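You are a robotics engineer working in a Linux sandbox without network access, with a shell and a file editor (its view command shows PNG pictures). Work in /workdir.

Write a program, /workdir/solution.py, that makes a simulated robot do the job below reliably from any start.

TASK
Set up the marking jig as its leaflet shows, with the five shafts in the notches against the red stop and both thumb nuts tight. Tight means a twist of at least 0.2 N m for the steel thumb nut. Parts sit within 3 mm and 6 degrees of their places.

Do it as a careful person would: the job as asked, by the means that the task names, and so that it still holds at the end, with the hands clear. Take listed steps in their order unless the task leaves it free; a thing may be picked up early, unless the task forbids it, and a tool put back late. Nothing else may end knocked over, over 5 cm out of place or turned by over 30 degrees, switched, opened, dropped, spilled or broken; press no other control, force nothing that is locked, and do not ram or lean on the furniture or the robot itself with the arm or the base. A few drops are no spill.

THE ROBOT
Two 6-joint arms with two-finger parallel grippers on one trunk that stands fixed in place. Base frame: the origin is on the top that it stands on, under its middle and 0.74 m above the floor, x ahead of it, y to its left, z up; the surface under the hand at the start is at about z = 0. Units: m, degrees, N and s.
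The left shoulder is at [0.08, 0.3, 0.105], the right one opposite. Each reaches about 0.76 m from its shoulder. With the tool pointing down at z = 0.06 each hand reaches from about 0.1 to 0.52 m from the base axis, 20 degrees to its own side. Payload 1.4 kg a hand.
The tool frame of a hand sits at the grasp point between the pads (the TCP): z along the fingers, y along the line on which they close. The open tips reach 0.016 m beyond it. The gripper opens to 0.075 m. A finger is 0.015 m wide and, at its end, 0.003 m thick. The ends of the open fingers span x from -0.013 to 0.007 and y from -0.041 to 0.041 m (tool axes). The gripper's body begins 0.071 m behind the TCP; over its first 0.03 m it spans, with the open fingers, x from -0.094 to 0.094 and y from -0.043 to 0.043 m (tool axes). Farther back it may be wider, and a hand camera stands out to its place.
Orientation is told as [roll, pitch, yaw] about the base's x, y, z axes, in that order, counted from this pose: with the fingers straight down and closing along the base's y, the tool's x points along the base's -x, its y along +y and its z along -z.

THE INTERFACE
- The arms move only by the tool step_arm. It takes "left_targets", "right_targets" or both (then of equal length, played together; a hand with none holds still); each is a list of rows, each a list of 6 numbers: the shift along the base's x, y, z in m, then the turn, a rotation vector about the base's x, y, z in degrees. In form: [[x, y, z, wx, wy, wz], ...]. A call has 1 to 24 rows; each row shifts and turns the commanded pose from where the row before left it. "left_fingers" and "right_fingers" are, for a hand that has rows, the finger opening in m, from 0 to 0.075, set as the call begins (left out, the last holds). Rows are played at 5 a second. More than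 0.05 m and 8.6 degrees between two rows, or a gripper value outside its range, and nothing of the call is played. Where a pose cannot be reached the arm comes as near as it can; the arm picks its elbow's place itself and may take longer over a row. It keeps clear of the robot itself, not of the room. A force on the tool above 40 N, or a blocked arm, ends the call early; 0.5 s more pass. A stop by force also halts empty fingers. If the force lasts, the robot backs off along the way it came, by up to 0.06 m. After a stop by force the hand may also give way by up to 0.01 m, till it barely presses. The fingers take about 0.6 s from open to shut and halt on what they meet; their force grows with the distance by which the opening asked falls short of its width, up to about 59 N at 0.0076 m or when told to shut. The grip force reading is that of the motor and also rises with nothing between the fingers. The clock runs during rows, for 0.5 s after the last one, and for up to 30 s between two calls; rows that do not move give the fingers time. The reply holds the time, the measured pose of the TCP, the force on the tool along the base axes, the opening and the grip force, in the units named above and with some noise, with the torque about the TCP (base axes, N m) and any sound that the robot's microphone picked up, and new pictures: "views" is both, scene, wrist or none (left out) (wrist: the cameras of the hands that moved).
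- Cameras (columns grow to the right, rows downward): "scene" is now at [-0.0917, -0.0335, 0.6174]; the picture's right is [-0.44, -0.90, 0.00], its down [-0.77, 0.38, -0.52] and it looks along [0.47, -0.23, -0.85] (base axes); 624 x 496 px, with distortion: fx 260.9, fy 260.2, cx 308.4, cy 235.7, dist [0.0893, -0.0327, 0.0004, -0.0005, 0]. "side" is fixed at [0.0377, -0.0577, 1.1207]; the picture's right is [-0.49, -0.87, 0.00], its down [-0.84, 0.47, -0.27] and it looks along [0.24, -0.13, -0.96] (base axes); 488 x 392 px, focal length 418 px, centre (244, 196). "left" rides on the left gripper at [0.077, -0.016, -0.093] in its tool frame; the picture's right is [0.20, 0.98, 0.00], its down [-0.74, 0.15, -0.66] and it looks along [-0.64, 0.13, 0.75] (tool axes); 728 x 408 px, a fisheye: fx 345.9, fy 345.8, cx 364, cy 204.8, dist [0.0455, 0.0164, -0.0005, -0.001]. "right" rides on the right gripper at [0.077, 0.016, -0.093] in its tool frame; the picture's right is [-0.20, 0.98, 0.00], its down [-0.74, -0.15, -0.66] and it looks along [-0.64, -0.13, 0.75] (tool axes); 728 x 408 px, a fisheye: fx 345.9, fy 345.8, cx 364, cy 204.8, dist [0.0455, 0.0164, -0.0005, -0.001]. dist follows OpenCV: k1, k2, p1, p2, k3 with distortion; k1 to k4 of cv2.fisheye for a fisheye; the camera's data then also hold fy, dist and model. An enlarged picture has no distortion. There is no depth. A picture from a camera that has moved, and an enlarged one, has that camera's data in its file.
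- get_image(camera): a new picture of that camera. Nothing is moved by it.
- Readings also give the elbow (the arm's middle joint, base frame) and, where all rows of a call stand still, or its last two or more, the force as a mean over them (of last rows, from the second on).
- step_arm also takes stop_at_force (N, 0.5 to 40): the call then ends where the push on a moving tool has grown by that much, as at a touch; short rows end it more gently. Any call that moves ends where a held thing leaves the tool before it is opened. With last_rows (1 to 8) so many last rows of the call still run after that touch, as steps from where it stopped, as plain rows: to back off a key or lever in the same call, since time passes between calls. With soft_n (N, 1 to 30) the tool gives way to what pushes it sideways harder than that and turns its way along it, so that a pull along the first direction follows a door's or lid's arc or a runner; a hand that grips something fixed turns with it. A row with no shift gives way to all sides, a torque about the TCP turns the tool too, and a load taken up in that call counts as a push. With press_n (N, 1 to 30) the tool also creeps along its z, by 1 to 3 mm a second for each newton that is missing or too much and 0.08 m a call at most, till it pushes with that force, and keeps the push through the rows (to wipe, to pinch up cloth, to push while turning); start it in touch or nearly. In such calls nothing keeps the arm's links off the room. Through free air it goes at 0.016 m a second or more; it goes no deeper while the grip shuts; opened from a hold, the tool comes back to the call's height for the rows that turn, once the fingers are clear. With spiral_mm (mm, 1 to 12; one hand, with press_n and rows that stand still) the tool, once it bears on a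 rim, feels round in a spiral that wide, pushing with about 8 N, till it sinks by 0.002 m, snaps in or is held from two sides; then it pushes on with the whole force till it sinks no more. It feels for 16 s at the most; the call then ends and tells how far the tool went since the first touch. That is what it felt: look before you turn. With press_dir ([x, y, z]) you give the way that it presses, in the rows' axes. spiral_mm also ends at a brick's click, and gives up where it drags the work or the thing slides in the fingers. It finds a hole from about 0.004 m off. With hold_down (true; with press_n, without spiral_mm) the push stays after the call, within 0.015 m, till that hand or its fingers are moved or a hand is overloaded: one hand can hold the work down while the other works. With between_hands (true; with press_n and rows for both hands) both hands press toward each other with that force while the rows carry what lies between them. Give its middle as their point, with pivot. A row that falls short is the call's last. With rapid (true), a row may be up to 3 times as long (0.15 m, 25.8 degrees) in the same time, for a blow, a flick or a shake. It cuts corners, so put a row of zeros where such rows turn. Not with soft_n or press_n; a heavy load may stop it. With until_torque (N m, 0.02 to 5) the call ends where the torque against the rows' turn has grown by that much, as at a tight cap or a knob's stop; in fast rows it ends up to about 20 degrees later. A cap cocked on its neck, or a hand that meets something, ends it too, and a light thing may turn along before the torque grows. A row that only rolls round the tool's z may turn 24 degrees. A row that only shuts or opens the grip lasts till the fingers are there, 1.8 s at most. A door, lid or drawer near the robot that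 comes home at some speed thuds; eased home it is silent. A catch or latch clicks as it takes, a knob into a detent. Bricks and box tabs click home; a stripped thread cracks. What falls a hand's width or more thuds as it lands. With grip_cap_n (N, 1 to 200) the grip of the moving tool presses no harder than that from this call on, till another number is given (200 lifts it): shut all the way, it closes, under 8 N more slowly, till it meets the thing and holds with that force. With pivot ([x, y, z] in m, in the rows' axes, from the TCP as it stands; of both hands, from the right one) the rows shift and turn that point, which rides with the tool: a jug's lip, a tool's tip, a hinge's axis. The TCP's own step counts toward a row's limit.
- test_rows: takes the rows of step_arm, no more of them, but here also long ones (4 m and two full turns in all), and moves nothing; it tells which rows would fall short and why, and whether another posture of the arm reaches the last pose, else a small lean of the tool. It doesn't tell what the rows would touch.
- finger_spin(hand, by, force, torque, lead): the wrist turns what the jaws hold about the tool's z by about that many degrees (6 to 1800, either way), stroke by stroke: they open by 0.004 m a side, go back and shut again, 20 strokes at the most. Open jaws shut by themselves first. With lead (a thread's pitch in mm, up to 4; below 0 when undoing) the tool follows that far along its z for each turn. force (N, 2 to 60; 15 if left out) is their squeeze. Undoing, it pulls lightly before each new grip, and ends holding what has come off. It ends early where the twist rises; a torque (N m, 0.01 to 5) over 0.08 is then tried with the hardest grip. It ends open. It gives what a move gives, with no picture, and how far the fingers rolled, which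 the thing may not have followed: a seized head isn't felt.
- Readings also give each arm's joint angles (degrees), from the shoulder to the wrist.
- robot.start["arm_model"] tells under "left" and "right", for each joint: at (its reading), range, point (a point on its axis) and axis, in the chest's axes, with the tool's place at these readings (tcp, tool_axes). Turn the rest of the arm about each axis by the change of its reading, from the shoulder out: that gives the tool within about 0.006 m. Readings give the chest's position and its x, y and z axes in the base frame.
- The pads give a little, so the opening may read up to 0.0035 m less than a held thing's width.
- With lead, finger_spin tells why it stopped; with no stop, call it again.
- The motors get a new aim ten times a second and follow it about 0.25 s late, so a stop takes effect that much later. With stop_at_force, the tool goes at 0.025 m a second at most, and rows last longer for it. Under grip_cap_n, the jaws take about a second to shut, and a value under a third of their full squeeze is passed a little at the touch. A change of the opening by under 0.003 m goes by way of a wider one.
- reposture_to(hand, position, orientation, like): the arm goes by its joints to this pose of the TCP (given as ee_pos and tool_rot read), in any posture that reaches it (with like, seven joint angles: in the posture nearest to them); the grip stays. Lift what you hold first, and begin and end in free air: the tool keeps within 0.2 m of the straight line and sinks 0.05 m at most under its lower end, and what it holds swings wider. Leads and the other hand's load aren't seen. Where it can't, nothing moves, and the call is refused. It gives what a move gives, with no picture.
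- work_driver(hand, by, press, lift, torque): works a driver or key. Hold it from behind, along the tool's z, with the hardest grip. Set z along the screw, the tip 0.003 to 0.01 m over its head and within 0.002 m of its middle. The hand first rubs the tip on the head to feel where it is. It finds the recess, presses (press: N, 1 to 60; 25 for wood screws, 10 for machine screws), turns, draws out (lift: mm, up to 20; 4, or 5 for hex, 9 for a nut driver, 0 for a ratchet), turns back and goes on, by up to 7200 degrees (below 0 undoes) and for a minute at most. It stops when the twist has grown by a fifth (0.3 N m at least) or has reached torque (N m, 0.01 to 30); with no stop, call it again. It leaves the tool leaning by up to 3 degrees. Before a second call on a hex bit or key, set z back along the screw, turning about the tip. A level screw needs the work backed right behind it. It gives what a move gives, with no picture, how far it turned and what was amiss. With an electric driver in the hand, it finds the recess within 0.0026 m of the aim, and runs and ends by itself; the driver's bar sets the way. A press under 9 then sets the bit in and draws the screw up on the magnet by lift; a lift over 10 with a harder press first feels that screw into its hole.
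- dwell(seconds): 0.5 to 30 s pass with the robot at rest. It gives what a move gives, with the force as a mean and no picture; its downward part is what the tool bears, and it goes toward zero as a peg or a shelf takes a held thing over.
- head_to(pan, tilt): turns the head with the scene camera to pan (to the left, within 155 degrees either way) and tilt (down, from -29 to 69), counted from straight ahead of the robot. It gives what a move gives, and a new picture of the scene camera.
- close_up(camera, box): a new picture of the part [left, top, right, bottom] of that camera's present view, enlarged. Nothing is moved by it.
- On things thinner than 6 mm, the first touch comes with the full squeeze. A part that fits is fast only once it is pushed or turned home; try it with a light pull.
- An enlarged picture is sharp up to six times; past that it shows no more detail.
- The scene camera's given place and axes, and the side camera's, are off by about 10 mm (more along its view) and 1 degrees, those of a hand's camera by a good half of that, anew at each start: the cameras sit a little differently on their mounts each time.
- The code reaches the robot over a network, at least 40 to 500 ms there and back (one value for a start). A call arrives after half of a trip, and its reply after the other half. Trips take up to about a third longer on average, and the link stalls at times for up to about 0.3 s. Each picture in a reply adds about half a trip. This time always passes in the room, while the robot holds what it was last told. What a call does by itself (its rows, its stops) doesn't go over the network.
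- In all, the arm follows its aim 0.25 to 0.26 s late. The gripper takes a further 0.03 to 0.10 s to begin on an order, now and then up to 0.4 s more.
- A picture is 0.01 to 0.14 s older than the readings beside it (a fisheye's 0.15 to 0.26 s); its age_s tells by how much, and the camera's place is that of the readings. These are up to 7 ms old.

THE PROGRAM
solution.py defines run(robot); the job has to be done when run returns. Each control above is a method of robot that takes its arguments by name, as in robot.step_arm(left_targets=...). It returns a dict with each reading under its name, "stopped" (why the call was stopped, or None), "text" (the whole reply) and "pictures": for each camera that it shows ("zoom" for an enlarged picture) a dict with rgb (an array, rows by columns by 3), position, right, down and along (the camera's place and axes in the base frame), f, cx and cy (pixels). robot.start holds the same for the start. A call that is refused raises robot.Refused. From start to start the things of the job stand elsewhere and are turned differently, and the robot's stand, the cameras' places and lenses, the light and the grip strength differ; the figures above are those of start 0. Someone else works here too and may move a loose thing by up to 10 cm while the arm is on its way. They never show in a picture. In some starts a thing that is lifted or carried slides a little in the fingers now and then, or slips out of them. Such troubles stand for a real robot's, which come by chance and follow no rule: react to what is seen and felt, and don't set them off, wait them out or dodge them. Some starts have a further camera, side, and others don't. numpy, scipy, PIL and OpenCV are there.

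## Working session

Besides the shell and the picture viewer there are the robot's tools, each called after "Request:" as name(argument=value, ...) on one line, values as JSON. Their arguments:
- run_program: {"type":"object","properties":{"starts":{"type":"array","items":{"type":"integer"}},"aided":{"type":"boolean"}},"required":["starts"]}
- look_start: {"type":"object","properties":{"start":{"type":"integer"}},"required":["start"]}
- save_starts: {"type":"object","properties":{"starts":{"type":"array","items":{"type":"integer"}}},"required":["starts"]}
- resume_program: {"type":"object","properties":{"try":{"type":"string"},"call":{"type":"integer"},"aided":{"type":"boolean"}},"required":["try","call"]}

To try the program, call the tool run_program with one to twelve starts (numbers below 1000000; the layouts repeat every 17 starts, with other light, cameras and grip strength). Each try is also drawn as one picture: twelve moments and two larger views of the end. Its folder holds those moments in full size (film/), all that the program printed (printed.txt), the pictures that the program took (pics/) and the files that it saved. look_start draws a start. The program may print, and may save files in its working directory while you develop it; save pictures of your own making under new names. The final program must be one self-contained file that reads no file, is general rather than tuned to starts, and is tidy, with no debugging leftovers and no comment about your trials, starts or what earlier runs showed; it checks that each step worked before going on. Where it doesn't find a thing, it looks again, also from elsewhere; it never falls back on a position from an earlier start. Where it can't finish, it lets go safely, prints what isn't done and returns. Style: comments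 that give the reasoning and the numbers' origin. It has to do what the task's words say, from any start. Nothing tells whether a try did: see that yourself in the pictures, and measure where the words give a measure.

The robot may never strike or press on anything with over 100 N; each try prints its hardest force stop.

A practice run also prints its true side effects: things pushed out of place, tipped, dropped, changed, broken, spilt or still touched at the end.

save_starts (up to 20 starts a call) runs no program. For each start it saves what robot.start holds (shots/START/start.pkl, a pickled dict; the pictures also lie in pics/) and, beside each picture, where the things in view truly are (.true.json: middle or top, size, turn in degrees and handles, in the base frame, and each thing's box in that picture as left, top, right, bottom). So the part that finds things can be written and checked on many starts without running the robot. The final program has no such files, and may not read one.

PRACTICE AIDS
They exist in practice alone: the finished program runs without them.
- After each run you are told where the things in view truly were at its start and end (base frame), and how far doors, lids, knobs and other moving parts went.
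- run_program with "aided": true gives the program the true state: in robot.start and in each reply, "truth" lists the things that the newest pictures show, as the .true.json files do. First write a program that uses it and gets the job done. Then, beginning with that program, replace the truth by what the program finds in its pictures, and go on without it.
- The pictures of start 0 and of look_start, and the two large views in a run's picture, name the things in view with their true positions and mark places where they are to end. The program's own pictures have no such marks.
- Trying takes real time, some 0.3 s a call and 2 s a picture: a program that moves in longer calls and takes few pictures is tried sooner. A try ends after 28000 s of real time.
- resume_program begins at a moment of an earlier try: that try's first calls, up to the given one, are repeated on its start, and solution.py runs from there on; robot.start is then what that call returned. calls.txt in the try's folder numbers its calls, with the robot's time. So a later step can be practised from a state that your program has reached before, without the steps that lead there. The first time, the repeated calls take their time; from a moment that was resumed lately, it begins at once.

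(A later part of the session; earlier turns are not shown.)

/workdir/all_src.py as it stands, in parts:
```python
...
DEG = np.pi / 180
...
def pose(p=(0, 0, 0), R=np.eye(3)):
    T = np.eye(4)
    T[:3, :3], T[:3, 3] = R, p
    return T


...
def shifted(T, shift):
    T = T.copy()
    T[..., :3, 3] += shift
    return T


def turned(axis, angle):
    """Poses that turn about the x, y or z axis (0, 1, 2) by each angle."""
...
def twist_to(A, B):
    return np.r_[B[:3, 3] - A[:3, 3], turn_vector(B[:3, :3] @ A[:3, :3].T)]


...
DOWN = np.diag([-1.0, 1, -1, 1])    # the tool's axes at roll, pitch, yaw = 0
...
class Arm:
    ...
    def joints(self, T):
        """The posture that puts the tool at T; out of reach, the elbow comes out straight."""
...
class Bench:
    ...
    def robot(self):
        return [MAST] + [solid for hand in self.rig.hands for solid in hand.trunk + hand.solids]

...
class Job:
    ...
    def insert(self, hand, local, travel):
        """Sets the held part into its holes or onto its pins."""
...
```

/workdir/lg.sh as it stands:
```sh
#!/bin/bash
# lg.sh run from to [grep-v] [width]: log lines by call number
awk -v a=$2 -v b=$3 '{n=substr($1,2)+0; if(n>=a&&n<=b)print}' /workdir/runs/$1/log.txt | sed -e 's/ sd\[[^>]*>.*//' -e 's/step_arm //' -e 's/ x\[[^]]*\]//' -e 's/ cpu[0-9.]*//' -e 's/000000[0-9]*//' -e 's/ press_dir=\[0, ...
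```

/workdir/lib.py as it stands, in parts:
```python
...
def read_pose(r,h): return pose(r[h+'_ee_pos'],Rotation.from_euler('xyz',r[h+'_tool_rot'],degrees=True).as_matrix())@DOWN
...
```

```bash
cd /workdir && ./lg.sh 015_start4 210 275 'orient\|see [^s]\|see st\|see sl\|cand' 200 | head -70
```

```text
[210] SITS True 0.5
[210] SAVED leg
[210] LEG shaft left cost0.2 last=True from[175 185 6] tilt0 to[319 57 39] tilt0 grip[-11 -0 -1]
[210] look tool[153.0 62.6 76.3] sleeve@plate[103.7 -5.3 31.7] z[-0.002 -0.004 1.000] TRUE[104.3 -6.4 32.0] tilt0
[211] . f=0.022 l9[25.0 123.0 16.5 9.3 3.6 36.1] ->[177.8 176.5 96.3][-2.5 -0.8 -48.5] F[1 -2 2] M[-0.05 -0.01 -0.01] w21.8 
[212] see shaft s0.85 n128 z1.6 off[-1.1 0.4 0.1 -1.6 -1.1 -0.2]
[212] look tool[177.2 183.3 96.6] shaft@plate[84.2 -129.4 6.5] z[0.686 -0.727 -0.033] TRUE[83.6 -129.2 6.0] tilt0
[213] .  l3[-3.3 -2.4 -54.0 -2.2 -1.2 -0.6] ->[173.8 174.6 44.0][-2.7 -3.4 -48.9] F[-1 2 2] M[0.05 0.08 -0.03] w21.8 
[214] see shaft s0.87 n136 z0.4 off[-0.1 0.3 -0.0 0.2 0.1 -0.0]
[214] PICK
[214] look tool[173.6 183.5 44.4] shaft@plate[84.3 -129.8 6.7] z[0.686 -0.727 -0.029] TRUE[83.6 -129.2 6.0] tilt0
[215] .  l4[1.0 1.9 -26.7 0.8 0.3 0.0] ->[172.6 175.7 33.0][-2.8 -2.8 -49.0] F[-2 4 -2] M[-0.08 -0.01 -0.07] w21.8 
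[216] .  l3[2.1 -0.3 -15.0 0.0 -0.1 -0.1] ->[173.1 175.9 32.8][-2.9 -2.9 -48.8] F[-0 0 1] M[-0.01 -0.02 0.00] w21.8 
[217] .  l3[1.7 -1.0 -13.7 0.0 -0.1 -0.1] ->[173.9 175.2 30.9][-2.9 -3.0 -48.8] F[0 -0 1] M[0.04 -0.03 0.02] w21.8 
[217] TROUBLE the left hand is held up
[217] RECOVER
[217] SAVED recover
[218] .  l24[95.8 123.4 457.2 -19.6 -94.4 49.6] ->[270.0 297.4 483.9][-179.0 -75.8 178.8] F[-1 2 3] M[-0.02 0.09 -0.08] w21.8 
[219] .  l1[-23.8 -0.1 26.8 0.0 -6.7 -0.0] ->[245.8 296.1 511.3][-179.5 -69.1 178.9] F[1 1 2] M[0.01 0.10 -0.04] w21.8 
[219] SURVEY
[220] . head_to pan=0 tilt=60 
[230] THINGS plate[255 54 -1] board[428 351 -1] rack[279 308 1] leaflet[497 2 1] bar[428 46 5] stop[253 0 29] rail[254 35 27] rail[255 83 27] shaft[164 289 6] shaft[173 186 7] shaft[281 340 21] shaft[
[230] SAVED leg
[230] LEG shaft left cost0.2 last=True from[278 276 20] tilt2 to[319 56 39] tilt0 grip[0 11 1]
[231] . f=0.022 l12[70.6 3.3 -330.8 0.7 81.7 2.4] ->[316.7 300.4 184.0][0.2 -29.9 0.2] F[-2 0 -2] M[0.09 -0.08 0.00] w21.8 
[232] . f=0.022 l8[-33.3 -34.0 -72.1 -0.9 27.8 -6.2] ->[283.4 268.9 110.8][-1.8 -2.2 -5.0] F[-2 1 -3] M[-0.02 -0.10 0.02] w21.8 
[233] see shaft s0.73 n125 z1.0 off[-0.5 -0.1 0.2 -0.0 -0.2 0.8]
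[233] look tool[278.8 277.4 112.1] shaft@plate[-16.7 -223.3 21.8] z[-0.999 0.031 0.032] TRUE[-18.2 -222.8 20.0] tilt0
[234] .  l3[0.2 -1.5 -55.7 -0.1 -0.0 0.9] ->[282.7 266.2 56.3][-2.1 -1.8 -4.5] F[0 0 1] M[-0.01 0.00 -0.03] w21.8 
[235] see shaft s0.70 n134 z0.9 off[0.1 -0.0 -0.2 0.0 0.3 -0.0]
[235] PICK
[235] look tool[278.3 275.2 57.8] shaft@plate[-16.9 -223.3 21.6] z[-0.999 0.032 0.026] TRUE[-18.2 -222.8 20.0] tilt0
[236] .  l4[-0.7 2.3 -26.1 0.3 0.2 0.4] ->[281.6 267.3 30.9][-2.1 -1.9 -4.0] F[-1 0 1] M[0.03 0.03 0.04] w21.8 
[237] .  l2[2.8 -0.3 2.3 0.1 -0.0 -0.6] ->[284.2 267.0 30.6][-1.8 -1.4 -4.3] F[-2 -0 -1] M[-0.06 -0.01 0.05] w21.8 
[238] . f=0.0 l3 ->[284.5 267.0 30.8][-1.8 -1.4 -4.3] F[-1 -0 0] M[0.05 -0.01 -0.01] w11.1 
[239] .  l5[0.8 0.1 21.4 -0.0 -0.2 0.0] ->[284.9 267.8 49.8][-1.8 -1.2 -4.3] F[1 -0 -1] M[-0.01 -0.01 0.04] w11.1 
[240] .  l2[-0.5 -1.6 5.7 -0.0 -0.1 0.2] ->[284.9 267.1 56.2][-1.8 -1.5 -4.3] F[4 -0 -1] M[-0.05 -0.02 0.04] w11.1 
[241] see shaft* s0.78 n97 z1.9 off[-0.8 -0.0 -1.0 0.0 0.4 -0.0]
[241] see shaft s0.60 n138 z0.9 off[-0.1 -0.1 0.2 -0.0 0.2 0.0]
[241] LAY
[241] look tool[281.1 276.0 57.2] held[2.7 0.1 11.9] z[-1.00 -0.00 -0.00] shaft@plate[-18.1 -223.3 46.4] z[-0.999 0.035 0.021] TRUE[-19.2 -222.8 46.0] tilt1
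[242] .  l16[33.6 -220.6 35.5 -0.6 -1.1 -88.5] ->[319.7 46.2 92.6][-1.0 -2.8 -92.3] F[-2 2 -1] M[-0.03 -0.06 0.00] w11.1 
[243] see shaft* s0.81 n97 z0.6 off[-0.0 0.2 0.4 0.4 -0.0 0.1]
[243] look tool[320.1 55.1 91.8] held[2.9 0.1 11.6] z[-1.00 0.00 0.01] shaft@plate[-65.4 -5.9 81.3] z[-0.003 1.000 -0.002] TRUE[-64.9 -5.3 81.0] tilt1
[244] .  l4[-1.2 0.6 -36.9 -0.3 -0.1 -0.2] ->[318.2 47.6 56.9][-1.0 -3.1 -92.8] F[-1 2 -2] M[0.02 0.02 0.06] w11.1 
[245] see shaft* s0.87 n94 z0.9 off[-0.0 0.0 0.5 0.6 -0.1 0.1]
[245] look tool[318.3 56.8 55.9] held[2.9 0.0 11.0] z[-1.00 0.00 0.02] shaft@plate[-63.6 -7.3 45.9] z[0.006 1.000 -0.008] TRUE[-63.8 -7.2 45.0] tilt1
[246] .  l3[1.4 -8.2 -1.4 -0.3 -0.2 0.1] ->[319.9 41.5 55.3][-1.1 -3.0 -93.0] F[-1 3 -1] M[-0.05 -0.03 -0.03] w11.1 
[247] .  l3[-1.1 1.0 -7.3 0.3 0.3 -0.0] ->[318.0 42.3 51.7][-1.2 -2.7 -93.0] F[-0 1 2] M[-0.10 0.07 0.01] w11.1 
[247] LET_GO
[248] . f=0.022 l3 ->[318.7 41.1 51.5][-1.0 -3.0 -93.0] F[-0 0 1] M[0.05 0.04 0.03] w21.8 
[249] .  l3[2.0 1.3 39.6 -0.5 -0.4 0.3] ->[320.1 40.4 83.4][-0.9 -3.1 -92.8] F[0 0 -1] M[-0.02 -0.02 -0.01] w21.8 
[249] CONFIRM
[250] see shaft s0.88 n136 z0.8 off[-0.2 -1.2 1.0 0.1 -0.0 -0.0]
[250] SITS False 1.6
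[250] SAVED leg
[250] LEG shaft left cost0.5 last=True from[319 56 40] tilt0 to[319 57 39] tilt0 grip[-0 11 1]
[250] look tool[320.3 49.7 82.1] shaft@plate[-63.9 -3.3 40.5] z[0.000 1.000 -0.002] TRUE[-63.9 -3.2 40.0] tilt5
[251] . f=0.022 l5[0.1 6.3 49.5 0.6 -0.1 0.7] ->[319.4 45.5 133.5][-0.8 -2.9 -92.4] F[1 -1 -0] M[-0.01 0.00 -0.01] w21.8 
[252] see shaft s0.88 n122 z0.2 off[0.1 -0.2 0.1 0.1 -0.0 0.0]
[252] look tool[318.6 52.9 132.1] shaft@plate[-63.9 -3.1 40.6] z[-0.000 1.000 -0.003] TRUE[-63.9 -3.2 40.0] tilt5
[253] .  l3[-0.4 -0.8 -56.1 0.3 0.0 0.1] ->[318.4 45.1 80.8][-0.9 -2.7 -92.3] F[0 -2 1] M[0.00 0.04 -0.03] w21.8 
[254] see shaft s0.87 n137 z0.3 off[-0.1 0.2 0.1 0.1 -0.0 0.0]
[254] SITS False 1.8
[254] PICK
[254] look tool[317.8 53.7 79.7] shaft@plate[-63.8 -3.4 40.7] z[-0.001 1.000 -0.005] TRUE[-63.9 -3.2 40.0] tilt5
[255] .  l2[0.4 1.1 -4.9 0.5 0.3 0.2] ->[318.2 46.7 77.4][-1.1 -2.5 -92.1] F[0 -1 1] M[0.04 0.04 -0.01] w21.8 
[256] .  l4[1.0 -2.4 -24.6 -0.1 -0.2 -0.4] ->[319.7 44.1 54.3][-1.1 -2.5 -92.3] F[-1 2 -1] M[-0.02 0.03 -0.01] w21.8 
[257] .  l2[0.4 0.3 -0.4 -0.2 -0.2 0.1] ->[319.2 44.8 51.1][-1.0 -2.5 -92.3] F[0 -1 1] M[0.00 0.06 0.00] w21.8 
[258] .  l2[0.9 -0.1 2.0 0.1 0.0 0.0] ->[319.9 44.3 51.8][-0.9 -2.6 -92.3] F[-1 0 -1] M[-0.03 -0.02 0.01] w21.8 
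```

```bash
cd /workdir && ./lg.sh 015_start10 56 79 'orient\|see [^d]\|cand' 200 | head -40; ./lg.sh 015_start10 172 215 'orient\|see [^r]\|see rack\|cand' 200 | head -70
```

```text
[56] .  l24[-26.6 -164.9 20.3 -7.4 -25.0 -148.7] ->[395.2 60.3 89.0][-4.5 -2.8 -76.3] F[2 -1 1] M[-0.02 0.01 -0.02] w6.4 
[57] .  l16[-60.0 -182.2 3.5 -0.6 -11.2 -95.0] ->[335.1 -123.0 93.4][3.5 2.5 -171.8] F[0 0 0] M[0.05 0.05 0.00] w6.4 
[58] see dowel* s0.67 n16 z0.2 off[0.3 0.1 0.4 0.0 0.2 -0.0]
[58] look tool[322.8 -138.5 93.1] held[-4.3 0.4 14.2] z[0.04 0.01 -1.00] dowel@plate[47.3 50.9 79.6] z[-0.091 -0.047 0.995] TRUE[47.0 52.0 76.0] tilt12
[59] .  l5[5.5 1.9 -40.6 5.2 2.7 0.4] ->[338.8 -119.4 52.8][-1.4 1.0 -171.8] F[-1 2 -1] M[0.00 0.03 0.00] w6.4 
[60] see dowel* s0.63 n16 z0.6 off[0.1 0.1 0.4 0.1 0.6 -0.0]
[60] look tool[325.8 -134.9 51.4] held[-4.1 0.4 13.7] z[0.05 0.01 -1.00] dowel@plate[43.1 53.5 38.3] z[-0.008 0.003 1.000] TRUE[43.0 54.0 35.0] tilt12
[61] .  l2[-1.1 -3.0 -0.4 0.5 -0.4 0.1] ->[338.8 -119.4 52.8][-1.4 1.0 -171.8] F[-2 2 -1] M[-0.03 0.01 0.03] w6.4 
[62] .  l2[0.2 -0.3 -0.8 0.2 -0.2 0.0] ->[338.7 -120.1 51.6][-1.6 1.0 -171.9] F[-1 1 0] M[-0.01 -0.01 -0.01] w6.4 
[63] .  l3[0.5 -1.0 -11.3 -0.3 -0.2 -0.0] ->[340.1 -121.4 44.9][-1.1 1.5 -171.9] F[3 -9 3] M[0.06 0.07 0.05] w6.4 
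[64] . press_n=6 l4 ->[339.8 -121.2 44.0][-0.7 1.7 -171.9] F[1 -2 4] M[0.05 0.07 0.01] w6.4 
[65] . press_n=10 spiral_mm=4 l4 ->[339.8 -122.1 39.4][-1.4 1.6 -173.5] F[-5 1 11] M[0.10 -0.19 0.02] w6.4 the left tool went since the first touch: [-0.0003, -0.0007, -0.003]
[66] .  l2[-0.1 0.1 -2.6 0.0 0.0 0.0] ->[339.7 -122.0 39.2][-1.3 1.6 -173.2] F[-4 0 12] M[0.15 -0.13 -0.03] w6.4 
[67] . press_n=5 l4 ->[339.8 -122.0 39.3][-1.3 1.6 -173.2] F[-6 2 10] M[0.13 -0.24 -0.04] w6.4 
[68] see dowel* s0.00 n5 z0.0 off
[68] look tool[326.2 -137.4 39.2] held[-4.1 0.4 13.7] z[0.05 0.01 -1.00] dowel@plate[45.3 54.1 26.3] z[-0.008 -0.008 1.000] TRUE[45.0 55.0 23.0] tilt11
[69] . press_n=14 l4 ->[339.7 -122.2 38.7][-1.3 1.6 -173.2] F[-4 -2 14] M[0.14 -0.16 -0.09] w6.4 
[70] see dowel* s0.00 n5 z0.0 off
[70] look tool[326.2 -137.4 38.9] held[-4.1 0.4 13.7] z[0.05 0.01 -1.00] dowel@plate[45.2 54.0 26.1] z[-0.009 -0.008 1.000] TRUE[45.0 55.0 22.0] tilt10
[71] .  l3[0.6 -0.3 15.7 -0.2 -0.1 0.0] ->[339.7 -121.9 39.4][-1.7 1.4 -173.0] F[-5 -1 8] M[0.14 -0.22 -0.05] w6.4 
[72] .  l3[0.3 2.2 17.6 -0.8 -0.4 0.0] ->[340.3 -121.8 40.1][-1.3 1.5 -173.3] F[-5 2 3] M[0.07 -0.30 0.02] w6.4 
[73] .  l3[-1.3 1.7 13.7 -0.1 -0.2 0.3] ->[340.4 -121.8 40.6][-1.4 0.8 -173.1] F[-8 8 -1] M[0.04 -0.28 -0.04] w6.4 
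[73] TROUBLE the left hand is held up
[73] RECOVER
[73] SAVED recover
[73] UNLOAD
[74] . f=0.0 l3 ->[340.4 -121.9 41.1][-1.4 0.8 -173.1] F[-4 2 1] M[0.03 -0.27 -0.03] w6.4 
[75] .  l5[0.2 0.8 17.6 0.3 0.1 0.0] ->[340.3 -121.6 43.1][-2.1 0.1 -172.9] F[1 -6 -3] M[-0.01 -0.27 -0.03] w6.5 
[76] .  l3[0.5 -0.9 -14.3 -0.4 -0.2 0.0] ->[340.2 -121.3 41.3][-0.9 0.5 -172.8] F[-8 7 -1] M[0.14 -0.13 -0.07] w6.5 
[76] LET_GO
[77] . f=0.018 l3 ->[346.8 -117.7 42.3][-0.7 0.7 -171.9] F[-2 3 -0] M[0.05 0.11 -0.07] w17.6 
[78] .  l3[-2.0 0.8 35.5 -3.6 -2.3 0.1] ->[350.2 -119.0 73.9][3.5 3.1 -171.5] F[-1 2 -2] M[-0.05 0.07 -0.03] w17.6 
[78] TROUBLE the dowel does not come away
[79] .  l24[-30.2 345.9 113.8 -48.8 11.9 98.0] ->[320.7 227.3 190.8][21.1 -21.5 -67.8] F[0 0 -2] M[-0.01 0.00 -0.07] w17.6 
[172] .  r7[0.5 -0.7 31.1 0.2 -0.0 -0.1] ->[73.0 -135.4 45.8][1.0 0.6 82.4] F[1 2 -9] M[0.47 -0.04 -0.01] w15.8 
[173] see rail* s0.73 n392 z1.3 off[0.2 -2.2 -0.1 8.4 -2.1 -0.2]
[173] see rail s0.87 n201 z0.8 off[0.0 -0.4 0.0 -0.0 -0.1 0.1]
[173] INSERT
[173] look tool[60.9 -135.7 43.1] held[1.2 0.1 8.1] z[0.15 0.00 -0.99] rail@plate[44.2 -208.4 35.2] z[0.158 -0.027 0.987] TRUE[43.0 -209.0 34.0] tilt9
[174] .  r10[178.9 45.7 41.5 -9.2 1.7 10.6] ->[253.3 -88.8 93.1][1.8 9.3 93.3] F[-2 -1 -2] M[0.01 0.03 -0.01] w16.0 
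[175] see rail* s0.20 n402 z2.5 off[-0.0 0.0 0.3 1.7 -0.1 -0.4]
[175] see rail s0.86 n402 z1.5 off[0.2 -0.6 0.8 -0.0 0.0 0.1]
[175] look tool[242.5 -89.7 90.2] held[1.2 0.1 8.1] z[0.15 0.00 -0.99] rail@plate[-1.5 -27.0 83.1] z[0.003 -0.007 1.000] TRUE[-2.0 -26.0 79.0] tilt27
[176] .  r5[-3.6 1.0 -41.3 -0.1 0.7 -0.1] ->[253.2 -82.5 63.9][0.9 7.8 93.6] F[0 4 6] M[-0.40 0.09 -0.02] w16.0 
[177] see rail* s0.73 n431 z2.0 off[0.2 0.7 -2.4 14.7 0.2 0.2]
[177] see rail s0.88 n361 z1.6 off[0.2 -0.4 -0.3 0.1 0.1 -0.0]
[177] look tool[242.1 -83.7 61.6] held[0.2 -0.0 10.4] z[0.40 0.00 -0.92] rail@plate[-8.5 -27.1 52.0] z[0.282 -0.015 0.959] TRUE[-8.0 -27.0 52.0] tilt16
[178] .  r4[-2.6 -5.2 -6.1 -17.1 0.9 0.0] ->[252.6 -77.9 52.1][2.1 21.1 93.2] F[-2 -0 4] M[0.80 -0.15 0.05] w16.0 
[179] .  r2[1.5 -10.2 4.2 -3.4 1.0 0.2] ->[253.1 -78.2 53.3][2.6 21.8 93.4] F[-2 2 7] M[0.89 -0.23 0.13] w16.0 
[180] .  r2[-2.3 -8.7 2.6 -2.6 0.6 0.3] ->[253.2 -78.5 53.5][2.5 22.0 93.4] F[-2 4 8] M[1.10 -0.24 0.08] w16.0 
[181] .  r2[-1.2 -6.0 3.5 -1.9 0.4 0.3] ->[253.3 -79.0 53.6][2.4 22.1 93.3] F[-1 9 8] M[0.94 -0.14 0.06] w16.0 
[182] .  r2[-1.6 -5.9 3.2 -1.9 0.5 0.2] ->[253.3 -79.1 53.1][1.9 22.0 93.2] F[-2 5 7] M[1.38 -0.17 0.11] w16.0 
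[183] .  r2[-1.7 -6.1 3.7 -2.1 1.0 0.2] ->[253.2 -79.7 52.7][2.0 22.1 93.2] F[-0 10 10] M[1.17 -0.14 -0.02] w16.0 
[184] .  r2[-2.2 -6.1 3.5 -2.1 0.9 0.2] ->[252.8 -80.4 52.0][1.9 22.2 93.2] F[0 12 11] M[1.07 -0.14 0.02] w16.0 
[185] .  r3[-0.7 0.2 -14.4 0.2 -0.1 0.0] ->[252.8 -80.3 51.5][1.0 22.3 92.8] F[-0 12 17] M[1.67 -0.29 0.04] w16.0 
[186] . press_n=6 r4 ->[253.0 -80.4 52.0][1.0 22.3 92.8] F[0 11 11] M[1.17 -0.16 0.01] w16.0 
[187] . press_n=10 spiral_mm=4 r4 ->[253.7 -79.5 51.6][0.1 21.7 92.6] F[2 9 8] M[0.95 -0.05 -0.15] w16.0 the right tool went since the first touch: [0.0003, -0.0001, -0.0008]
[188] .  r2[0.1 0.1 10.9 0.3 -0.2 0.0] ->[253.7 -79.5 51.6][0.1 21.7 92.6] F[3 10 8] M[0.93 -0.05 -0.08] w16.0 
[189] .  r2[-0.3 -0.5 6.8 -0.2 0.1 0.0] ->[253.5 -80.0 51.4][0.2 21.7 92.6] F[3 11 8] M[0.88 -0.03 -0.10] w16.0 
[190] .  r2[0.0 0.3 7.3 -0.2 -0.2 0.1] ->[253.3 -80.1 51.6][0.2 21.8 92.6] F[2 12 9] M[0.82 -0.06 -0.13] w16.0 
[191] see rail* s0.79 n428 z0.6 off[0.0 -0.0 0.2 -0.3 -0.0 -0.0]
[191] see rail s0.86 n439 z4.0 off[0.6 -1.9 0.6 -0.2 0.1 0.3]
[191] look tool[242.1 -78.4 47.1] held[0.3 -0.1 10.2] z[0.39 0.00 -0.92] rail@plate[-11.6 -27.0 38.3] z[0.051 -0.048 0.998] TRUE[-11.0 -27.0 38.0] tilt4
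[192] .  r3[-1.5 -10.4 4.1 -3.1 3.1 0.3] ->[253.4 -81.0 50.3][0.0 21.5 92.6] F[2 14 9] M[0.81 -0.14 -0.17] w16.0 
[193] see rail* s0.78 n427 z0.2 off[0.0 -0.0 0.0 -0.1 -0.0 -0.0]
[193] see rail s0.86 n441 z1.0 off[-0.1 -0.3 -0.0 0.0 0.0 0.0]
[193] look tool[242.3 -78.6 46.4] held[0.3 -0.1 10.2] z[0.39 0.00 -0.92] rail@plate[-11.6 -26.8 37.8] z[0.058 -0.052 0.997] TRUE[-11.0 -26.0 38.0] tilt4
[194] .  r3[-2.1 -10.6 6.2 -3.8 3.0 0.5] ->[253.5 -80.9 49.9][-0.2 21.3 92.6] F[2 12 9] M[0.84 -0.12 -0.14] w16.0 
[195] .  r2[-0.8 -8.6 7.3 -3.6 2.9 0.4] ->[254.2 -80.1 50.1][-0.4 20.9 92.6] F[-2 10 8] M[0.98 -0.31 -0.16] w16.0 
[196] .  r3[-2.1 -10.2 6.9 -4.1 3.1 0.4] ->[253.2 -81.5 49.1][-0.5 20.9 92.6] F[1 14 8] M[0.81 -0.12 -0.12] w16.0 
[197] .  r2[-0.6 -8.0 8.3 -4.0 3.2 0.3] ->[253.3 -81.6 49.0][-0.5 20.9 92.6] F[1 12 10] M[0.98 -0.23 -0.05] w16.0 
[198] .  r2[-1.0 -8.4 8.1 -4.0 3.1 0.3] ->[253.3 -81.7 48.7][-0.6 20.8 92.6] F[0 10 10] M[1.10 -0.19 -0.18] w16.0 
[199] .  r2[-1.0 -8.2 8.5 -4.1 3.3 0.3] ->[253.4 -81.7 48.6][-0.6 20.8 92.6] F[0 14 11] M[0.88 -0.21 -0.09] w16.0 
[200] .  r2[-1.2 -8.3 8.5 -4.1 3.2 0.3] ->[253.3 -81.7 48.6][-0.6 20.8 92.7] F[1 14 10] M[1.02 -0.18 -0.19] w16.0 
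[201] .  r3[-0.7 -0.1 -12.9 0.2 -0.1 0.0] ->[253.7 -81.3 47.1][-1.3 20.3 92.6] F[2 14 17] M[1.22 -0.17 -0.17] w16.0 
[202] .  r2[-0.2 0.6 -7.2 0.1 -0.1 0.0] ->[253.6 -81.2 46.8][-1.3 20.4 92.6] F[0 13 20] M[1.61 -0.24 -0.13] w16.0 
[203] . press_n=5 r4 ->[253.9 -81.4 47.4][-1.4 20.3 92.6] F[0 12 11] M[0.83 -0.10 -0.22] w16.0 
[204] see rail* s0.78 n429 z0.2 off[0.0 0.0 0.0 -0.1 -0.0 -0.0]
[204] see rail s0.87 n441 z1.3 off[0.2 -0.9 0.2 0.1 0.1 0.1]
[204] look tool[243.2 -78.6 44.0] held[0.3 -0.1 10.2] z[0.39 0.00 -0.92] rail@plate[-11.6 -25.7 34.7] z[0.078 -0.075 0.994] TRUE[-11.0 -25.0 35.0] tilt6
[205] . press_n=14 r4 ->[253.9 -81.4 47.3][-1.4 20.3 92.6] F[0 12 13] M[1.30 -0.22 -0.10] w16.0 
[206] see rail* s0.79 n429 z0.1 off[0.0 -0.0 0.0 -0.0 -0.0 -0.0]
[206] see rail s0.86 n422 z1.5 off[0.3 -0.9 -0.2 0.1 0.1 0.2]
[206] look tool[243.3 -78.6 44.3] held[0.3 -0.1 10.2] z[0.39 0.00 -0.92] rail@plate[-11.6 -25.7 34.8] z[0.078 -0.075 0.994] TRUE[-11.0 -25.0 35.0] tilt6
[207] .  r3[0.2 -0.1 15.1 -0.1 0.0 -0.0] ->[254.1 -81.4 47.9][-1.4 20.3 92.6] F[2 12 9] M[0.74 -0.13 -0.19] w16.0 
[208] .  r3[1.3 1.6 11.6 -0.1 -0.0 -0.1] ->[254.3 -81.1 48.2][-1.4 20.2 92.6] F[1 11 8] M[0.86 -0.23 -0.11] w16.0 
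[209] .  r3[1.0 0.5 10.6 -0.4 -0.0 -0.1] ->[254.2 -81.6 47.9][-1.4 20.3 92.6] F[0 12 8] M[0.79 -0.24 -0.12] w16.0 
[209] TROUBLE the right hand is held up
[209] RECOVER
[209] SAVED recover
[209] UNLOAD
[210] . f=0.0 r3 ->[254.2 -81.5 47.9][-1.4 20.3 92.6] F[1 12 8] M[0.83 -0.19 -0.13] w16.0 
[211] .  r7[-0.0 -0.8 28.7 -0.1 0.1 0.1] ->[254.0 -81.8 47.9][-1.4 20.3 92.6] F[1 15 7] M[0.46 -0.07 -0.24] w16.0 
[212] .  r4[-1.6 -0.3 -31.3 -0.5 0.3 0.1] ->[253.9 -81.2 45.7][-1.9 20.0 92.5] F[3 16 24] M[1.09 0.05 -0.34] w16.0 
[212] LET_GO
[213] . f=0.026 r3 ->[253.5 -85.3 48.3][-2.1 21.9 94.2] F[-3 14 23] M[1.92 -0.51 0.39] w25.7 
[214] .  r3[-2.2 3.6 39.2 0.8 -0.0 0.2] ->[234.4 -131.4 63.6][6.3 32.4 97.6] F[-2 -1 2] M[0.16 -0.04 -0.06] w25.8 
[214] TROUBLE the rail does not come away
[215] .  r24[94.9 -168.1 141.6 72.3 -18.3 -87.2] ->[231.1 -140.4 68.3][8.7 35.5 99.0] F[-2 -4 -0] M[0.09 -0.04 -0.04] w25.8 
```

```bash
cd /workdir && ./lg.sh 015_start5 75 140 'orient\|see [^s]\|see s[hl]\|cand [^s]\|cand s[hl]\|THINGS' 220 | head -70; ./lg.sh 015_start10 164 173 'orient\|see [^r]\|see rack\|cand' 200; ls runs/015_start5 | head -50 | tr '\n' ' '
```

```text
[75] see stop s0.75 n94 z1.1 off[-0.0 -0.2 -0.1 -0.0 -0.1 -0.0]
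[75] SITS True 0.4
[75] SAVED leg
[75] LEG stop right cost0.2 last=True from[393 -517 14] tilt0 to[371 -261 30] tilt0 grip[1 0 5]
[75] look tool[364.5 -306.0 66.6] dowel@plate[44.9 53.1 22.4] z[-0.000 0.000 1.000] TRUE[45.0 53.0 22.0] tilt0
[76] . f=0.025 r20[24.0 -220.8 20.7 25.9 19.7 -107.9] ->[399.4 -504.6 100.6][3.8 -4.1 -104.4] F[-2 2 -1] M[0.00 -0.02 0.01] w24.7 
[77] see stop s0.90 n275 z1.1 off[-0.1 -0.6 -0.5 0.2 0.2 -0.2]
[77] look tool[391.7 -517.5 98.8] stop@plate[256.3 81.3 14.4] z[-0.002 -0.008 1.000] TRUE[256.0 82.0 14.0] tilt0
[78] .  r3[2.4 0.2 -57.8 1.1 0.2 -0.3] ->[400.5 -506.9 43.0][3.2 -3.3 -104.9] F[1 -0 1] M[0.01 0.03 0.01] w24.7 
[79] see stop s0.93 n291 z0.5 off[-0.1 -0.2 -0.3 -0.1 -0.0 0.1]
[79] PICK
[79] look tool[392.9 -519.1 41.9] stop@plate[256.5 81.2 14.3] z[-0.004 -0.008 1.000] TRUE[256.0 82.0 14.0] tilt0
[80] .  r3[-0.6 2.7 -25.7 -0.0 0.4 0.7] ->[399.8 -502.7 19.1][2.6 -3.2 -104.6] F[0 -0 0] M[-0.01 0.01 0.02] w24.7 
[81] .  r2[3.1 -6.4 2.6 -0.7 -1.0 -0.2] ->[401.6 -505.1 19.5][3.0 -3.3 -104.6] F[-3 2 -2] M[-0.01 -0.02 0.03] w24.7 
[82] . f=0.0 r3 ->[402.0 -506.1 19.5][3.3 -3.4 -104.7] F[1 -1 1] M[0.03 0.04 0.00] w14.7 
[83] .  r7[0.1 1.3 32.8 -0.1 -0.2 -0.0] ->[402.1 -504.8 43.8][2.8 -3.3 -104.6] F[-1 0 -4] M[0.02 -0.04 -0.01] w14.7 
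[84] see stop* s0.84 n209 z1.8 off[0.2 0.8 -0.7 -0.7 0.3 0.3]
[84] INSERT
[84] look tool[394.2 -518.6 41.9] held[-0.6 -0.3 5.9] z[0.01 0.00 -1.00] stop@plate[257.6 81.9 37.0] z[-0.014 0.005 1.000] TRUE[256.0 83.0 38.0] tilt1
[85] .  r24[-17.0 210.5 60.5 -5.4 4.8 146.8] ->[399.0 -387.5 111.3][0.0 -4.3 -35.6] F[-4 2 -1] M[0.02 -0.02 0.07] w0.3 STOPPED stopped in row 15 (right hand): the held thing left the tool stopped in row 15 (right hand): 
[85] TROUBLE the move was stopped: stopped in row 15 (right hand): the held thing left the tool
[85] RECOVER
[85] SAVED recover
[85] UNLOAD
[86] . f=0.0 r3 ->[399.2 -387.5 111.4][0.1 -4.3 -35.5] F[-2 1 -1] M[0.01 -0.04 0.03] w0.3 
[87] .  r22[-152.5 87.3 399.0 -15.1 -104.5 33.3] ->[244.0 -302.0 509.0][-178.9 -70.0 179.2] F[1 1 -2] M[-0.08 -0.06 -0.09] w0.3 
[87] SURVEY
[88] .  r24[78.3 1.0 -110.4 11.8 25.9 5.2] ->[326.6 -298.9 397.9][2.4 -83.6 -3.1] F[-0 0 -5] M[-0.06 -0.07 0.00] w0.3 
[89] .  r4[-74.9 -0.3 113.6 0.1 -26.7 0.0] ->[250.1 -302.4 511.7][179.1 -69.3 179.6] F[1 1 -5] M[-0.04 -0.08 -0.07] w0.3 
[90] . head_to pan=0 tilt=60 
[100] cand stop 0.35 s0.42 [393 -444 30] z[0.00 -0.00 1.00]
[100] cand stop 0.34 s0.30 [414 -466 7] z[0.90 0.43 0.00]
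[100] SEEK
[100] SURVEY
[101] . head_to pan=-35 tilt=60 
[111] SAVED leg
[111] LEG rail right cost0.0 last=False from[331 -498 11] tilt0 to[210 -550 11] tilt0 grip[1 -0 7]
[112] . f=0.026 r12[67.8 1.5 -333.5 0.6 81.9 -0.4] ->[319.2 -298.7 182.5][1.2 -29.7 -1.3] F[2 1 1] M[-0.06 -0.09 -0.04] w25.9 
[113] . f=0.026 r17[18.8 -190.2 -81.4 20.1 19.4 -90.7] ->[337.3 -488.3 99.3][2.2 -4.0 -93.3] F[-1 1 -0] M[0.01 0.00 0.01] w25.9 
[114] see stop s0.06 n199 z0.8 off[-1.0 -0.1 0.2 -0.1 -0.0 -0.1]
[114] look tool[331.1 -499.2 98.1] rail@plate[241.7 23.2 11.6] z[0.008 -0.003 1.000] TRUE[238.0 19.0 11.0] tilt0
[115] .  r3[0.7 0.6 -56.4 0.8 -0.2 -0.8] ->[337.5 -488.8 45.3][2.2 -3.7 -93.9] F[0 -1 0] M[0.04 0.02 0.01] w25.9 
[116] see stop s0.04 n204 z1.4 off[-1.7 0.1 0.1 0.0 -0.0 -0.0]
[116] PICK
[116] look tool[331.7 -499.0 44.3] rail@plate[241.8 23.4 11.5] z[0.006 -0.006 1.000] TRUE[238.0 19.0 11.0] tilt0
[117] .  r4[-1.0 0.7 -27.1 0.2 0.1 -0.1] ->[335.9 -487.8 19.2][2.1 -3.4 -94.1] F[1 0 1] M[0.00 0.06 0.00] w25.9 
[118] .  r2[3.6 -3.5 1.9 -0.7 -0.5 0.3] ->[338.2 -489.4 18.4][2.4 -3.5 -94.4] F[-4 2 -1] M[-0.09 0.00 0.04] w25.9 
[119] . f=0.0 r3 ->[338.8 -489.5 19.1][2.4 -3.6 -94.3] F[-2 2 1] M[0.05 0.00 0.02] w15.7 
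[120] .  r7[0.1 1.3 32.4 -0.0 -0.0 -0.0] ->[339.3 -490.2 43.9][2.0 -3.3 -94.3] F[5 -4 -2] M[-0.01 0.00 -0.04] w15.7 
[121] see stop s0.89 n212 z2.9 off[-2.6 -2.9 -0.3 0.2 -0.1 -0.1]
[121] SET_DOWN
[121] look tool[307.1 -482.2 76.9] held[0.5 -0.1 7.3] z[0.01 0.00 -1.00] rail@plate[225.7 -1.4 69.9] z[-0.084 0.030 0.996] TRUE[239.0 22.0 35.0] tilt1
[122] .  r9[-100.7 -79.3 -14.9 2.6 0.4 39.2] ->[238.3 -570.3 33.1][2.2 -1.5 -55.1] F[1 1 -2] M[0.00 -0.02 0.00] w15.7 
[123] look tool[210.6 -552.1 71.3] held[0.7 -0.0 7.1] z[0.00 0.00 -1.00] rail@plate[297.3 -96.1 64.4] z[0.003 -0.009 1.000] TRUE[316.0 -73.0 25.0] tilt5
[124] .  r5[-1.0 7.2 -46.7 -0.1 0.8 0.1] ->[239.1 -569.2 16.5][1.9 -3.0 -55.1] F[1 -5 18] M[0.45 0.35 0.03] w15.7 
[125] .  r4[-2.0 3.4 -28.5 1.3 0.9 -0.0] ->[237.7 -567.8 12.9][1.8 -2.8 -55.2] F[-1 -2 30] M[0.08 0.10 0.04] w15.7 
[126] .  r4[-0.7 1.4 -23.4 1.0 0.7 0.0] ->[236.8 -566.8 19.4][1.5 -2.5 -55.2] F[-1 -1 3] M[0.02 0.03 0.02] w15.7 STOPPED stopped in row 4 (right hand): the force on the tool passed its limit at 41 N (the readings are fro
[126] TROUBLE the move was stopped: stopped in row 4 (right hand): the force on the tool passed its limit at 41 N (the readings are from after the stop)
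[126] RECOVER
[126] SAVED recover
[126] UNLOAD
[127] . f=0.0 r3 ->[238.7 -569.8 18.2][1.5 -3.3 -55.2] F[-1 -1 5] M[0.11 0.03 0.02] w15.7 stops so far: 1, the hardest at 41 N
[128] .  r7[1.6 -4.6 32.9 -0.5 -0.3 -0.1] ->[239.2 -570.6 36.5][1.5 -2.3 -55.2] F[-1 0 -3] M[-0.01 -0.02 0.01] w15.7 stops so far: 1, the hardest at 41 N
[129] .  r2[0.0 -1.5 5.6 -0.7 -0.5 -0.1] ->[239.2 -573.2 40.9][1.5 -3.0 -55.3] F[1 -0 -2] M[-0.01 -0.01 0.00] w15.7 stops so far: 1, the hardest at 41 N
[130] .  r22[-79.7 481.3 8.0 2.0 -3.4 120.3] ->[161.8 -93.7 54.9][3.7 -7.8 64.9] F[0 0 -1] M[-0.01 0.00 0.04] w15.7 stops so far: 1, the hardest at 41 N
[131] look tool[161.0 -124.2 53.2] held[0.7 -0.0 7.1] z[0.00 0.00 -1.00] rail@plate[-127.4 -158.6 45.8] z[0.086 0.045 0.995] TRUE[-125.0 -159.0 46.0] tilt6
[132] . press_n=2 r24 ->[161.7 -93.3 27.4][3.7 -7.8 64.9] F[0 0 2] M[-0.28 0.10 0.01] w15.7 stops so far: 1, the hardest at 41 N
[132] LET_GO
[133] . f=0.026 r3 ->[161.1 -93.5 26.5][3.7 -7.8 65.0] F[2 0 1] M[-0.04 -0.01 -0.02] w25.5 stops so far: 1, the hardest at 41 N
[134] .  r3[2.1 -0.5 37.5 0.4 -0.2 -0.1] ->[162.0 -93.8 59.7][3.9 -7.8 64.8] F[-0 0 -1] M[0.04 -0.05 -0.01] w25.5 stops so far: 1, the hardest at 41 N
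[164] see rail s0.80 n470 z1.2 off[0.0 0.1 1.3 -0.4 -0.6 -0.1]
[164] SITS True 1.9
[164] SAVED leg
[164] LEG rail right cost0.2 last=True from[62 -139 11] tilt1 to[240 -93 27] tilt0 grip[-1 -0 7]
[164] look tool[288.2 -95.9 63.7] rail@plate[-0.1 19.0 28.3] z[-0.006 -0.010 1.000] TRUE[0.0 19.0 27.0] tilt0
[165] . f=0.026 r10[-222.9 -48.0 36.2 -0.9 -1.5 -10.4] ->[77.1 -139.0 103.1][-0.4 0.8 83.1] F[1 0 0] M[0.02 0.04 0.01] w25.5 
[166] see rail s0.88 n266 z2.8 off[-0.8 0.1 -1.3 0.1 -0.7 -0.0]
[166] see rail s0.84 n363 z0.9 off[0.3 0.6 0.4 -0.1 -0.1 -0.1]
[166] look tool[65.0 -138.9 100.2] rail@plate[45.8 -206.3 11.4] z[-0.003 -0.013 1.000] TRUE[46.0 -207.0 11.0] tilt0
[167] .  r3[-3.6 3.1 -57.5 -0.0 0.8 -0.0] ->[73.2 -137.8 48.0][-0.1 1.2 83.2] F[1 -4 -1] M[-0.06 0.06 0.07] w25.5 
[168] see rail s0.86 n215 z1.4 off[0.1 -0.0 -0.0 0.1 -0.3 0.0]
[168] see rail s0.80 n472 z0.4 off[-0.1 -0.1 0.1 0.1 0.1 -0.0]
[168] PICK
[168] look tool[61.8 -139.5 45.0] rail@plate[45.8 -206.4 11.5] z[-0.002 -0.011 1.000] TRUE[46.0 -207.0 11.0] tilt0
[169] .  r4[1.2 0.9 -26.9 0.1 0.2 -0.6] ->[73.5 -136.3 20.1][0.0 1.1 82.9] F[1 2 1] M[-0.06 0.02 0.01] w25.5 
[170] .  r2[1.6 1.5 3.5 0.4 -0.0 0.2] ->[75.3 -136.7 21.5][0.0 1.1 82.6] F[-1 3 -1] M[-0.03 0.00 -0.04] w25.5 
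[171] . f=0.0 r3 ->[75.4 -136.0 21.8][0.1 1.0 82.6] F[-1 -1 0] M[-0.01 0.03 -0.04] w15.7 
[172] .  r7[0.5 -0.7 31.1 0.2 -0.0 -0.1] ->[73.0 -135.4 45.8][1.0 0.6 82.4] F[1 2 -9] M[0.47 -0.04 -0.01] w15.8 
[173] see rail* s0.73 n392 z1.3 off[0.2 -2.2 -0.1 8.4 -2.1 -0.2]
[173] see rail s0.87 n201 z0.8 off[0.0 -0.4 0.0 -0.0 -0.1 0.1]
[173] INSERT
[173] look tool[60.9 -135.7 43.1] held[1.2 0.1 8.1] z[0.15 0.00 -0.99] rail@plate[44.2 -208.4 35.2] z[0.158 -0.027 0.987] TRUE[43.0 -209.0 34.0] tilt9
calls.txt film film.png k0023.jpg k0025.jpg k0030.jpg k0032.jpg k0034.jpg k0039.jpg k0042.jpg k0044.jpg k0046.jpg k0052.jpg k0054.jpg k0056.jpg k0064.jpg k0066.jpg k0072.jpg k0075.jpg k0077.jpg k0079.jpg k0084.jpg k0114.jpg k0116.jpg k0121.jpg k0123.jpg k0131.jpg k0176.jpg k0178.jpg k0180.jpg k0189.jpg k0195.jpg k0197.jpg k0199.jpg k0201.jpg k0203.jpg k0205.jpg k0207.jpg k0209.jpg k0247.jpg k0249.jpg k0251.jpg k0260.jpg k0262.jpg k0264.jpg k0266.jpg k0268.jpg k0270.jpg k0272.jpg k0274.jpg 
```

```bash
cd /workdir && python3 - <<'EOF'
import cv2,numpy as np
s=cv2.imread('runs/015_start5/s0100.jpg'); print(s.shape)
ims=[cv2.resize(s[200:900,1300:2000],(728,728))]+[cv2.imread(f'runs/015_start5/k0{n}.jpg') for n in (114,121)]+[cv2.imread(f'runs/015_start10/k0{n}.jpg') for n in (168,173,175)]
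cv2.imwrite('v/m1.png',cv2.resize(np.vstack([np.hstack(ims[:3]),np.hstack(ims[3:])]),None,fx=.8,fy=.8,interpolation=cv2.INTER_AREA))
EOF
```

```text
(1100, 2285, 3)
```

View /workdir/v/m1.png

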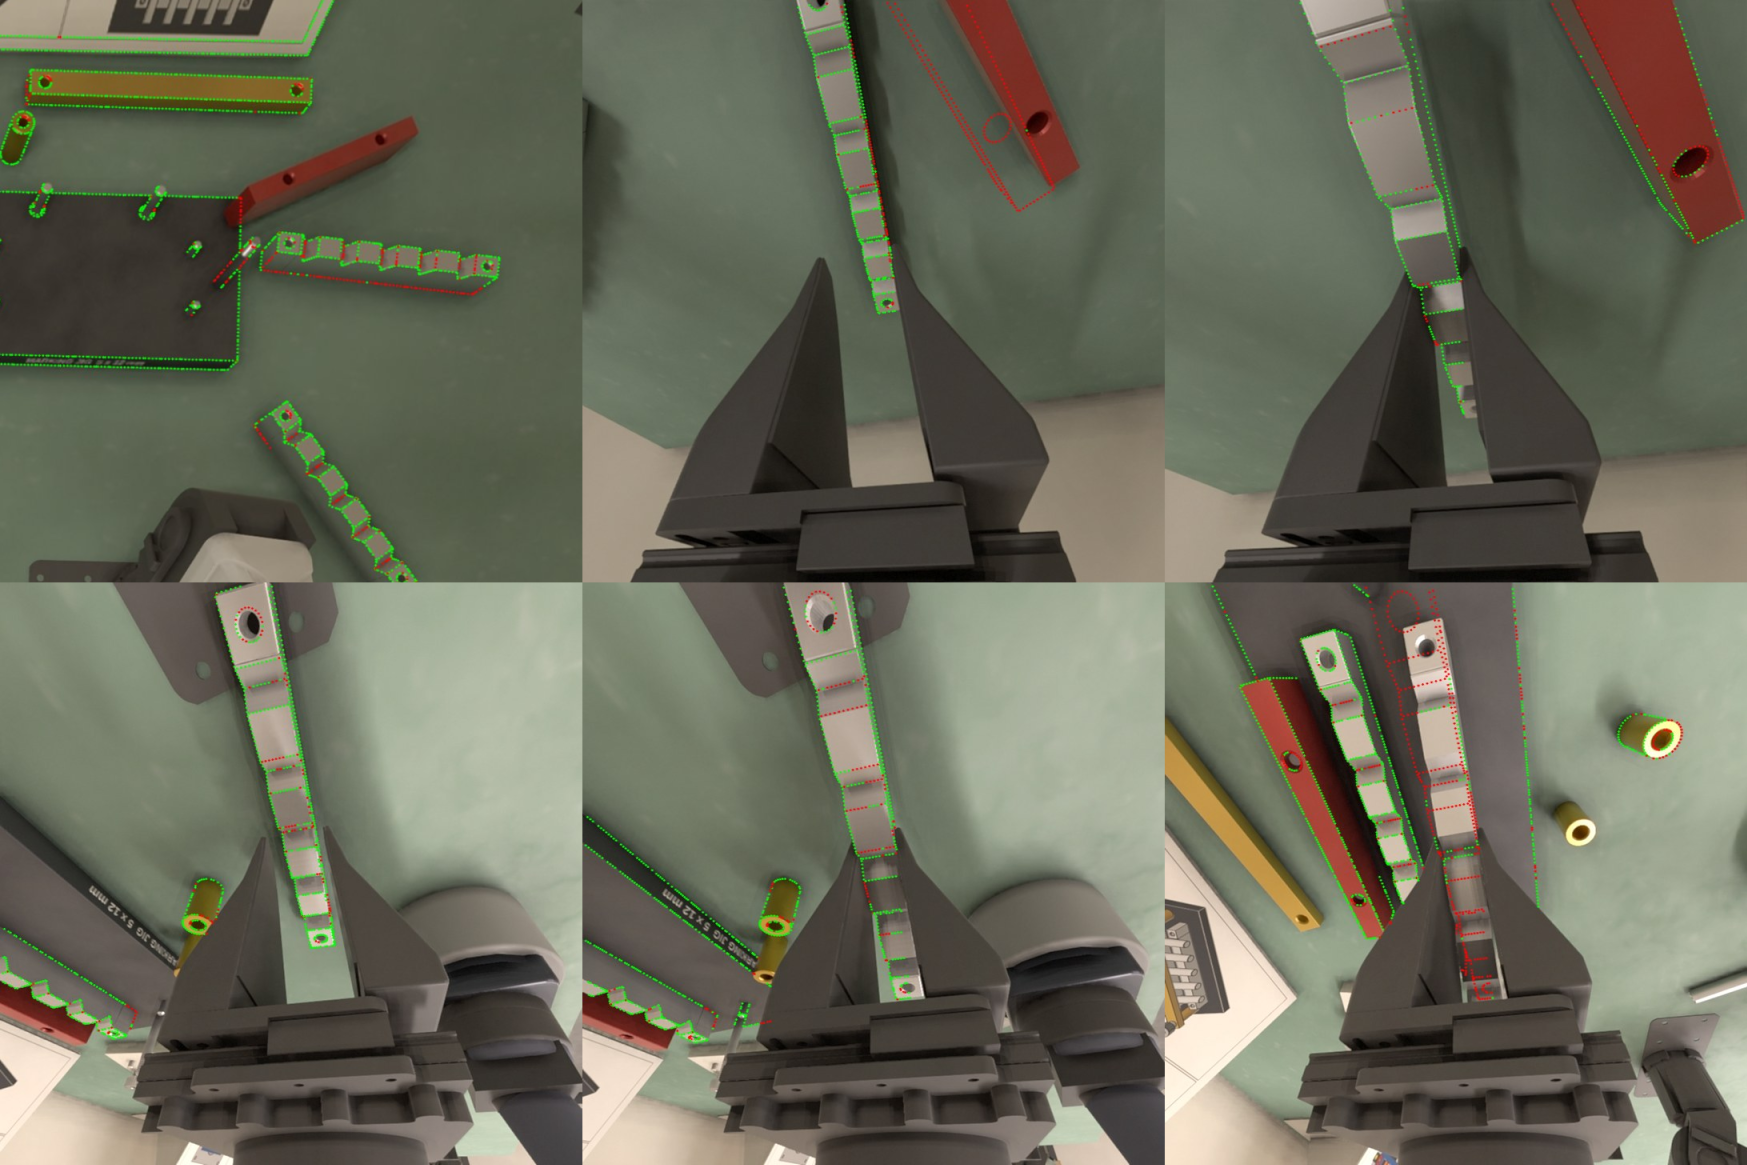

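```bash
cd /workdir && for s in 0 4 10; do echo == $s; grep -h '\* s' runs/015_start$s/log.txt | grep -v dowel | sed 's/ sd.*//' | awk '{gsub(/off\[|\]/," "); m=0; for(i=8;i<=13;i++) if($i>1.8||$i<-1.8) m=1; if(m||substr($5,2)<0.6) print}' | head -14; done; python3 - <<'EOF'
import cv2,numpy as np
s=cv2.imread('runs/015_start10/s0020.jpg'); print(s.shape)
cv2.imwrite('v/m1.png',cv2.resize(s[700:1100,900:1700],None,fx=1.5,fy=1.5))
EOF
```

```text
== 0
[560 1079s      see nut* s0.85 n98 z2.1  -2.0 -1.1 0.3 1.0 0.8 -0.1 
== 4
[133 212s      see rail* s0.87 n369 z1.5  -0.0 -0.0 -5.5 -0.4 -0.7 -0.2 
[172 278s      see sleeve* s0.52 n45 z0.3  -0.0 0.0 0.0 -0.0 -0.1 -0.0 
[354 555s      see shaft* s0.82 n103 z1.3  -1.0 3.2 0.0 -0.2 0.0 0.2 
== 10
[130 233s      see stop* s0.93 n200 z0.7  -0.1 -0.1 -2.5 0.4 -0.2 -0.1 
[173 308s      see rail* s0.73 n392 z1.3  0.2 -2.2 -0.1 8.4 -2.1 -0.2 
[175 312s      see rail* s0.20 n402 z2.5  -0.0 0.0 0.3 1.7 -0.1 -0.4 
[177 315s      see rail* s0.73 n431 z2.0  0.2 0.7 -2.4 14.7 0.2 0.2 
(1100, 2285, 3)
```

View /workdir/v/m1.png

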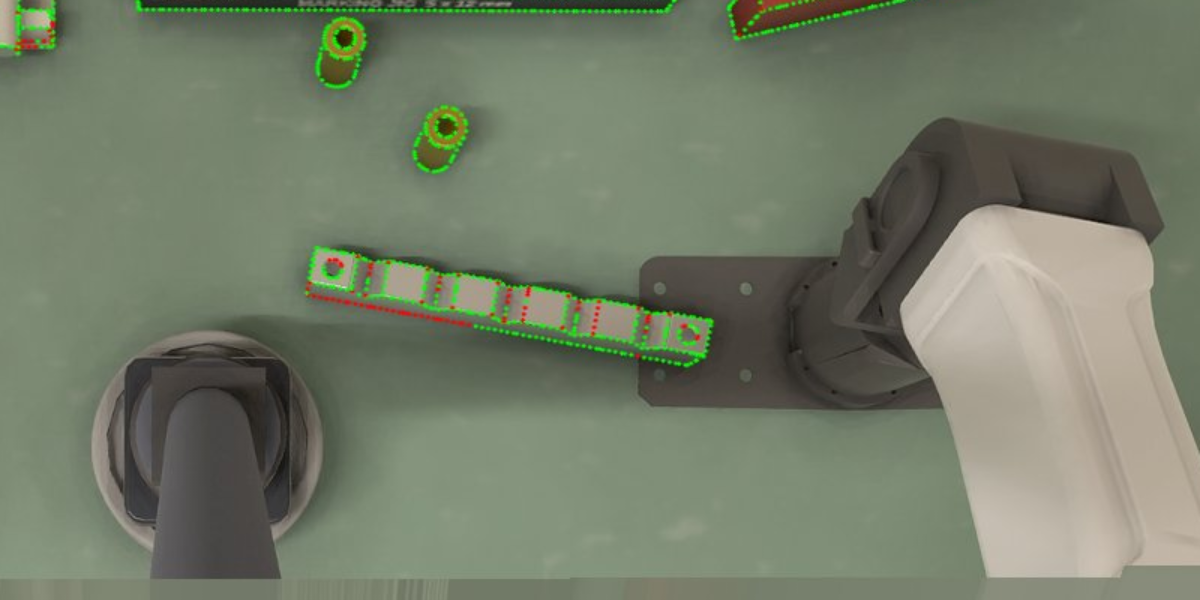

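```bash
cd /workdir && cp solution.py old/solution_v1.py && cat > solution.py <<'EOF'
import sys; sys.path.insert(0,'/workdir')
from lib import *
def run(robot):
    r=robot.start; T0=read_pose(r,'left'); print(T0[:3,3])
    def row(A,B): return (twist_to(A,B)/[1,1,1,DEG,DEG,DEG]).tolist()
    for x,y,yaw in ((.1735,.175,-49),(.1735,.175,-20),(.1735,.175,-80),(.19,.3,0),(.16,.3,0),(.22,.3,0)):
        A=pose((x,y,.1))@turned(2,yaw*DEG)@turned(1,-3*DEG)@DOWN; rows=[row(T0,A)]+[[0,0,-.01,0,0,0]]*9
        t=robot.test_rows(left_targets=rows); print(x,y,yaw,np.round(Arm(1).joints(shifted(A,-.083*Z))/DEG),{k:v for k,v in t.items() if k!='pictures'})
EOF
```

```text
(no output)
```

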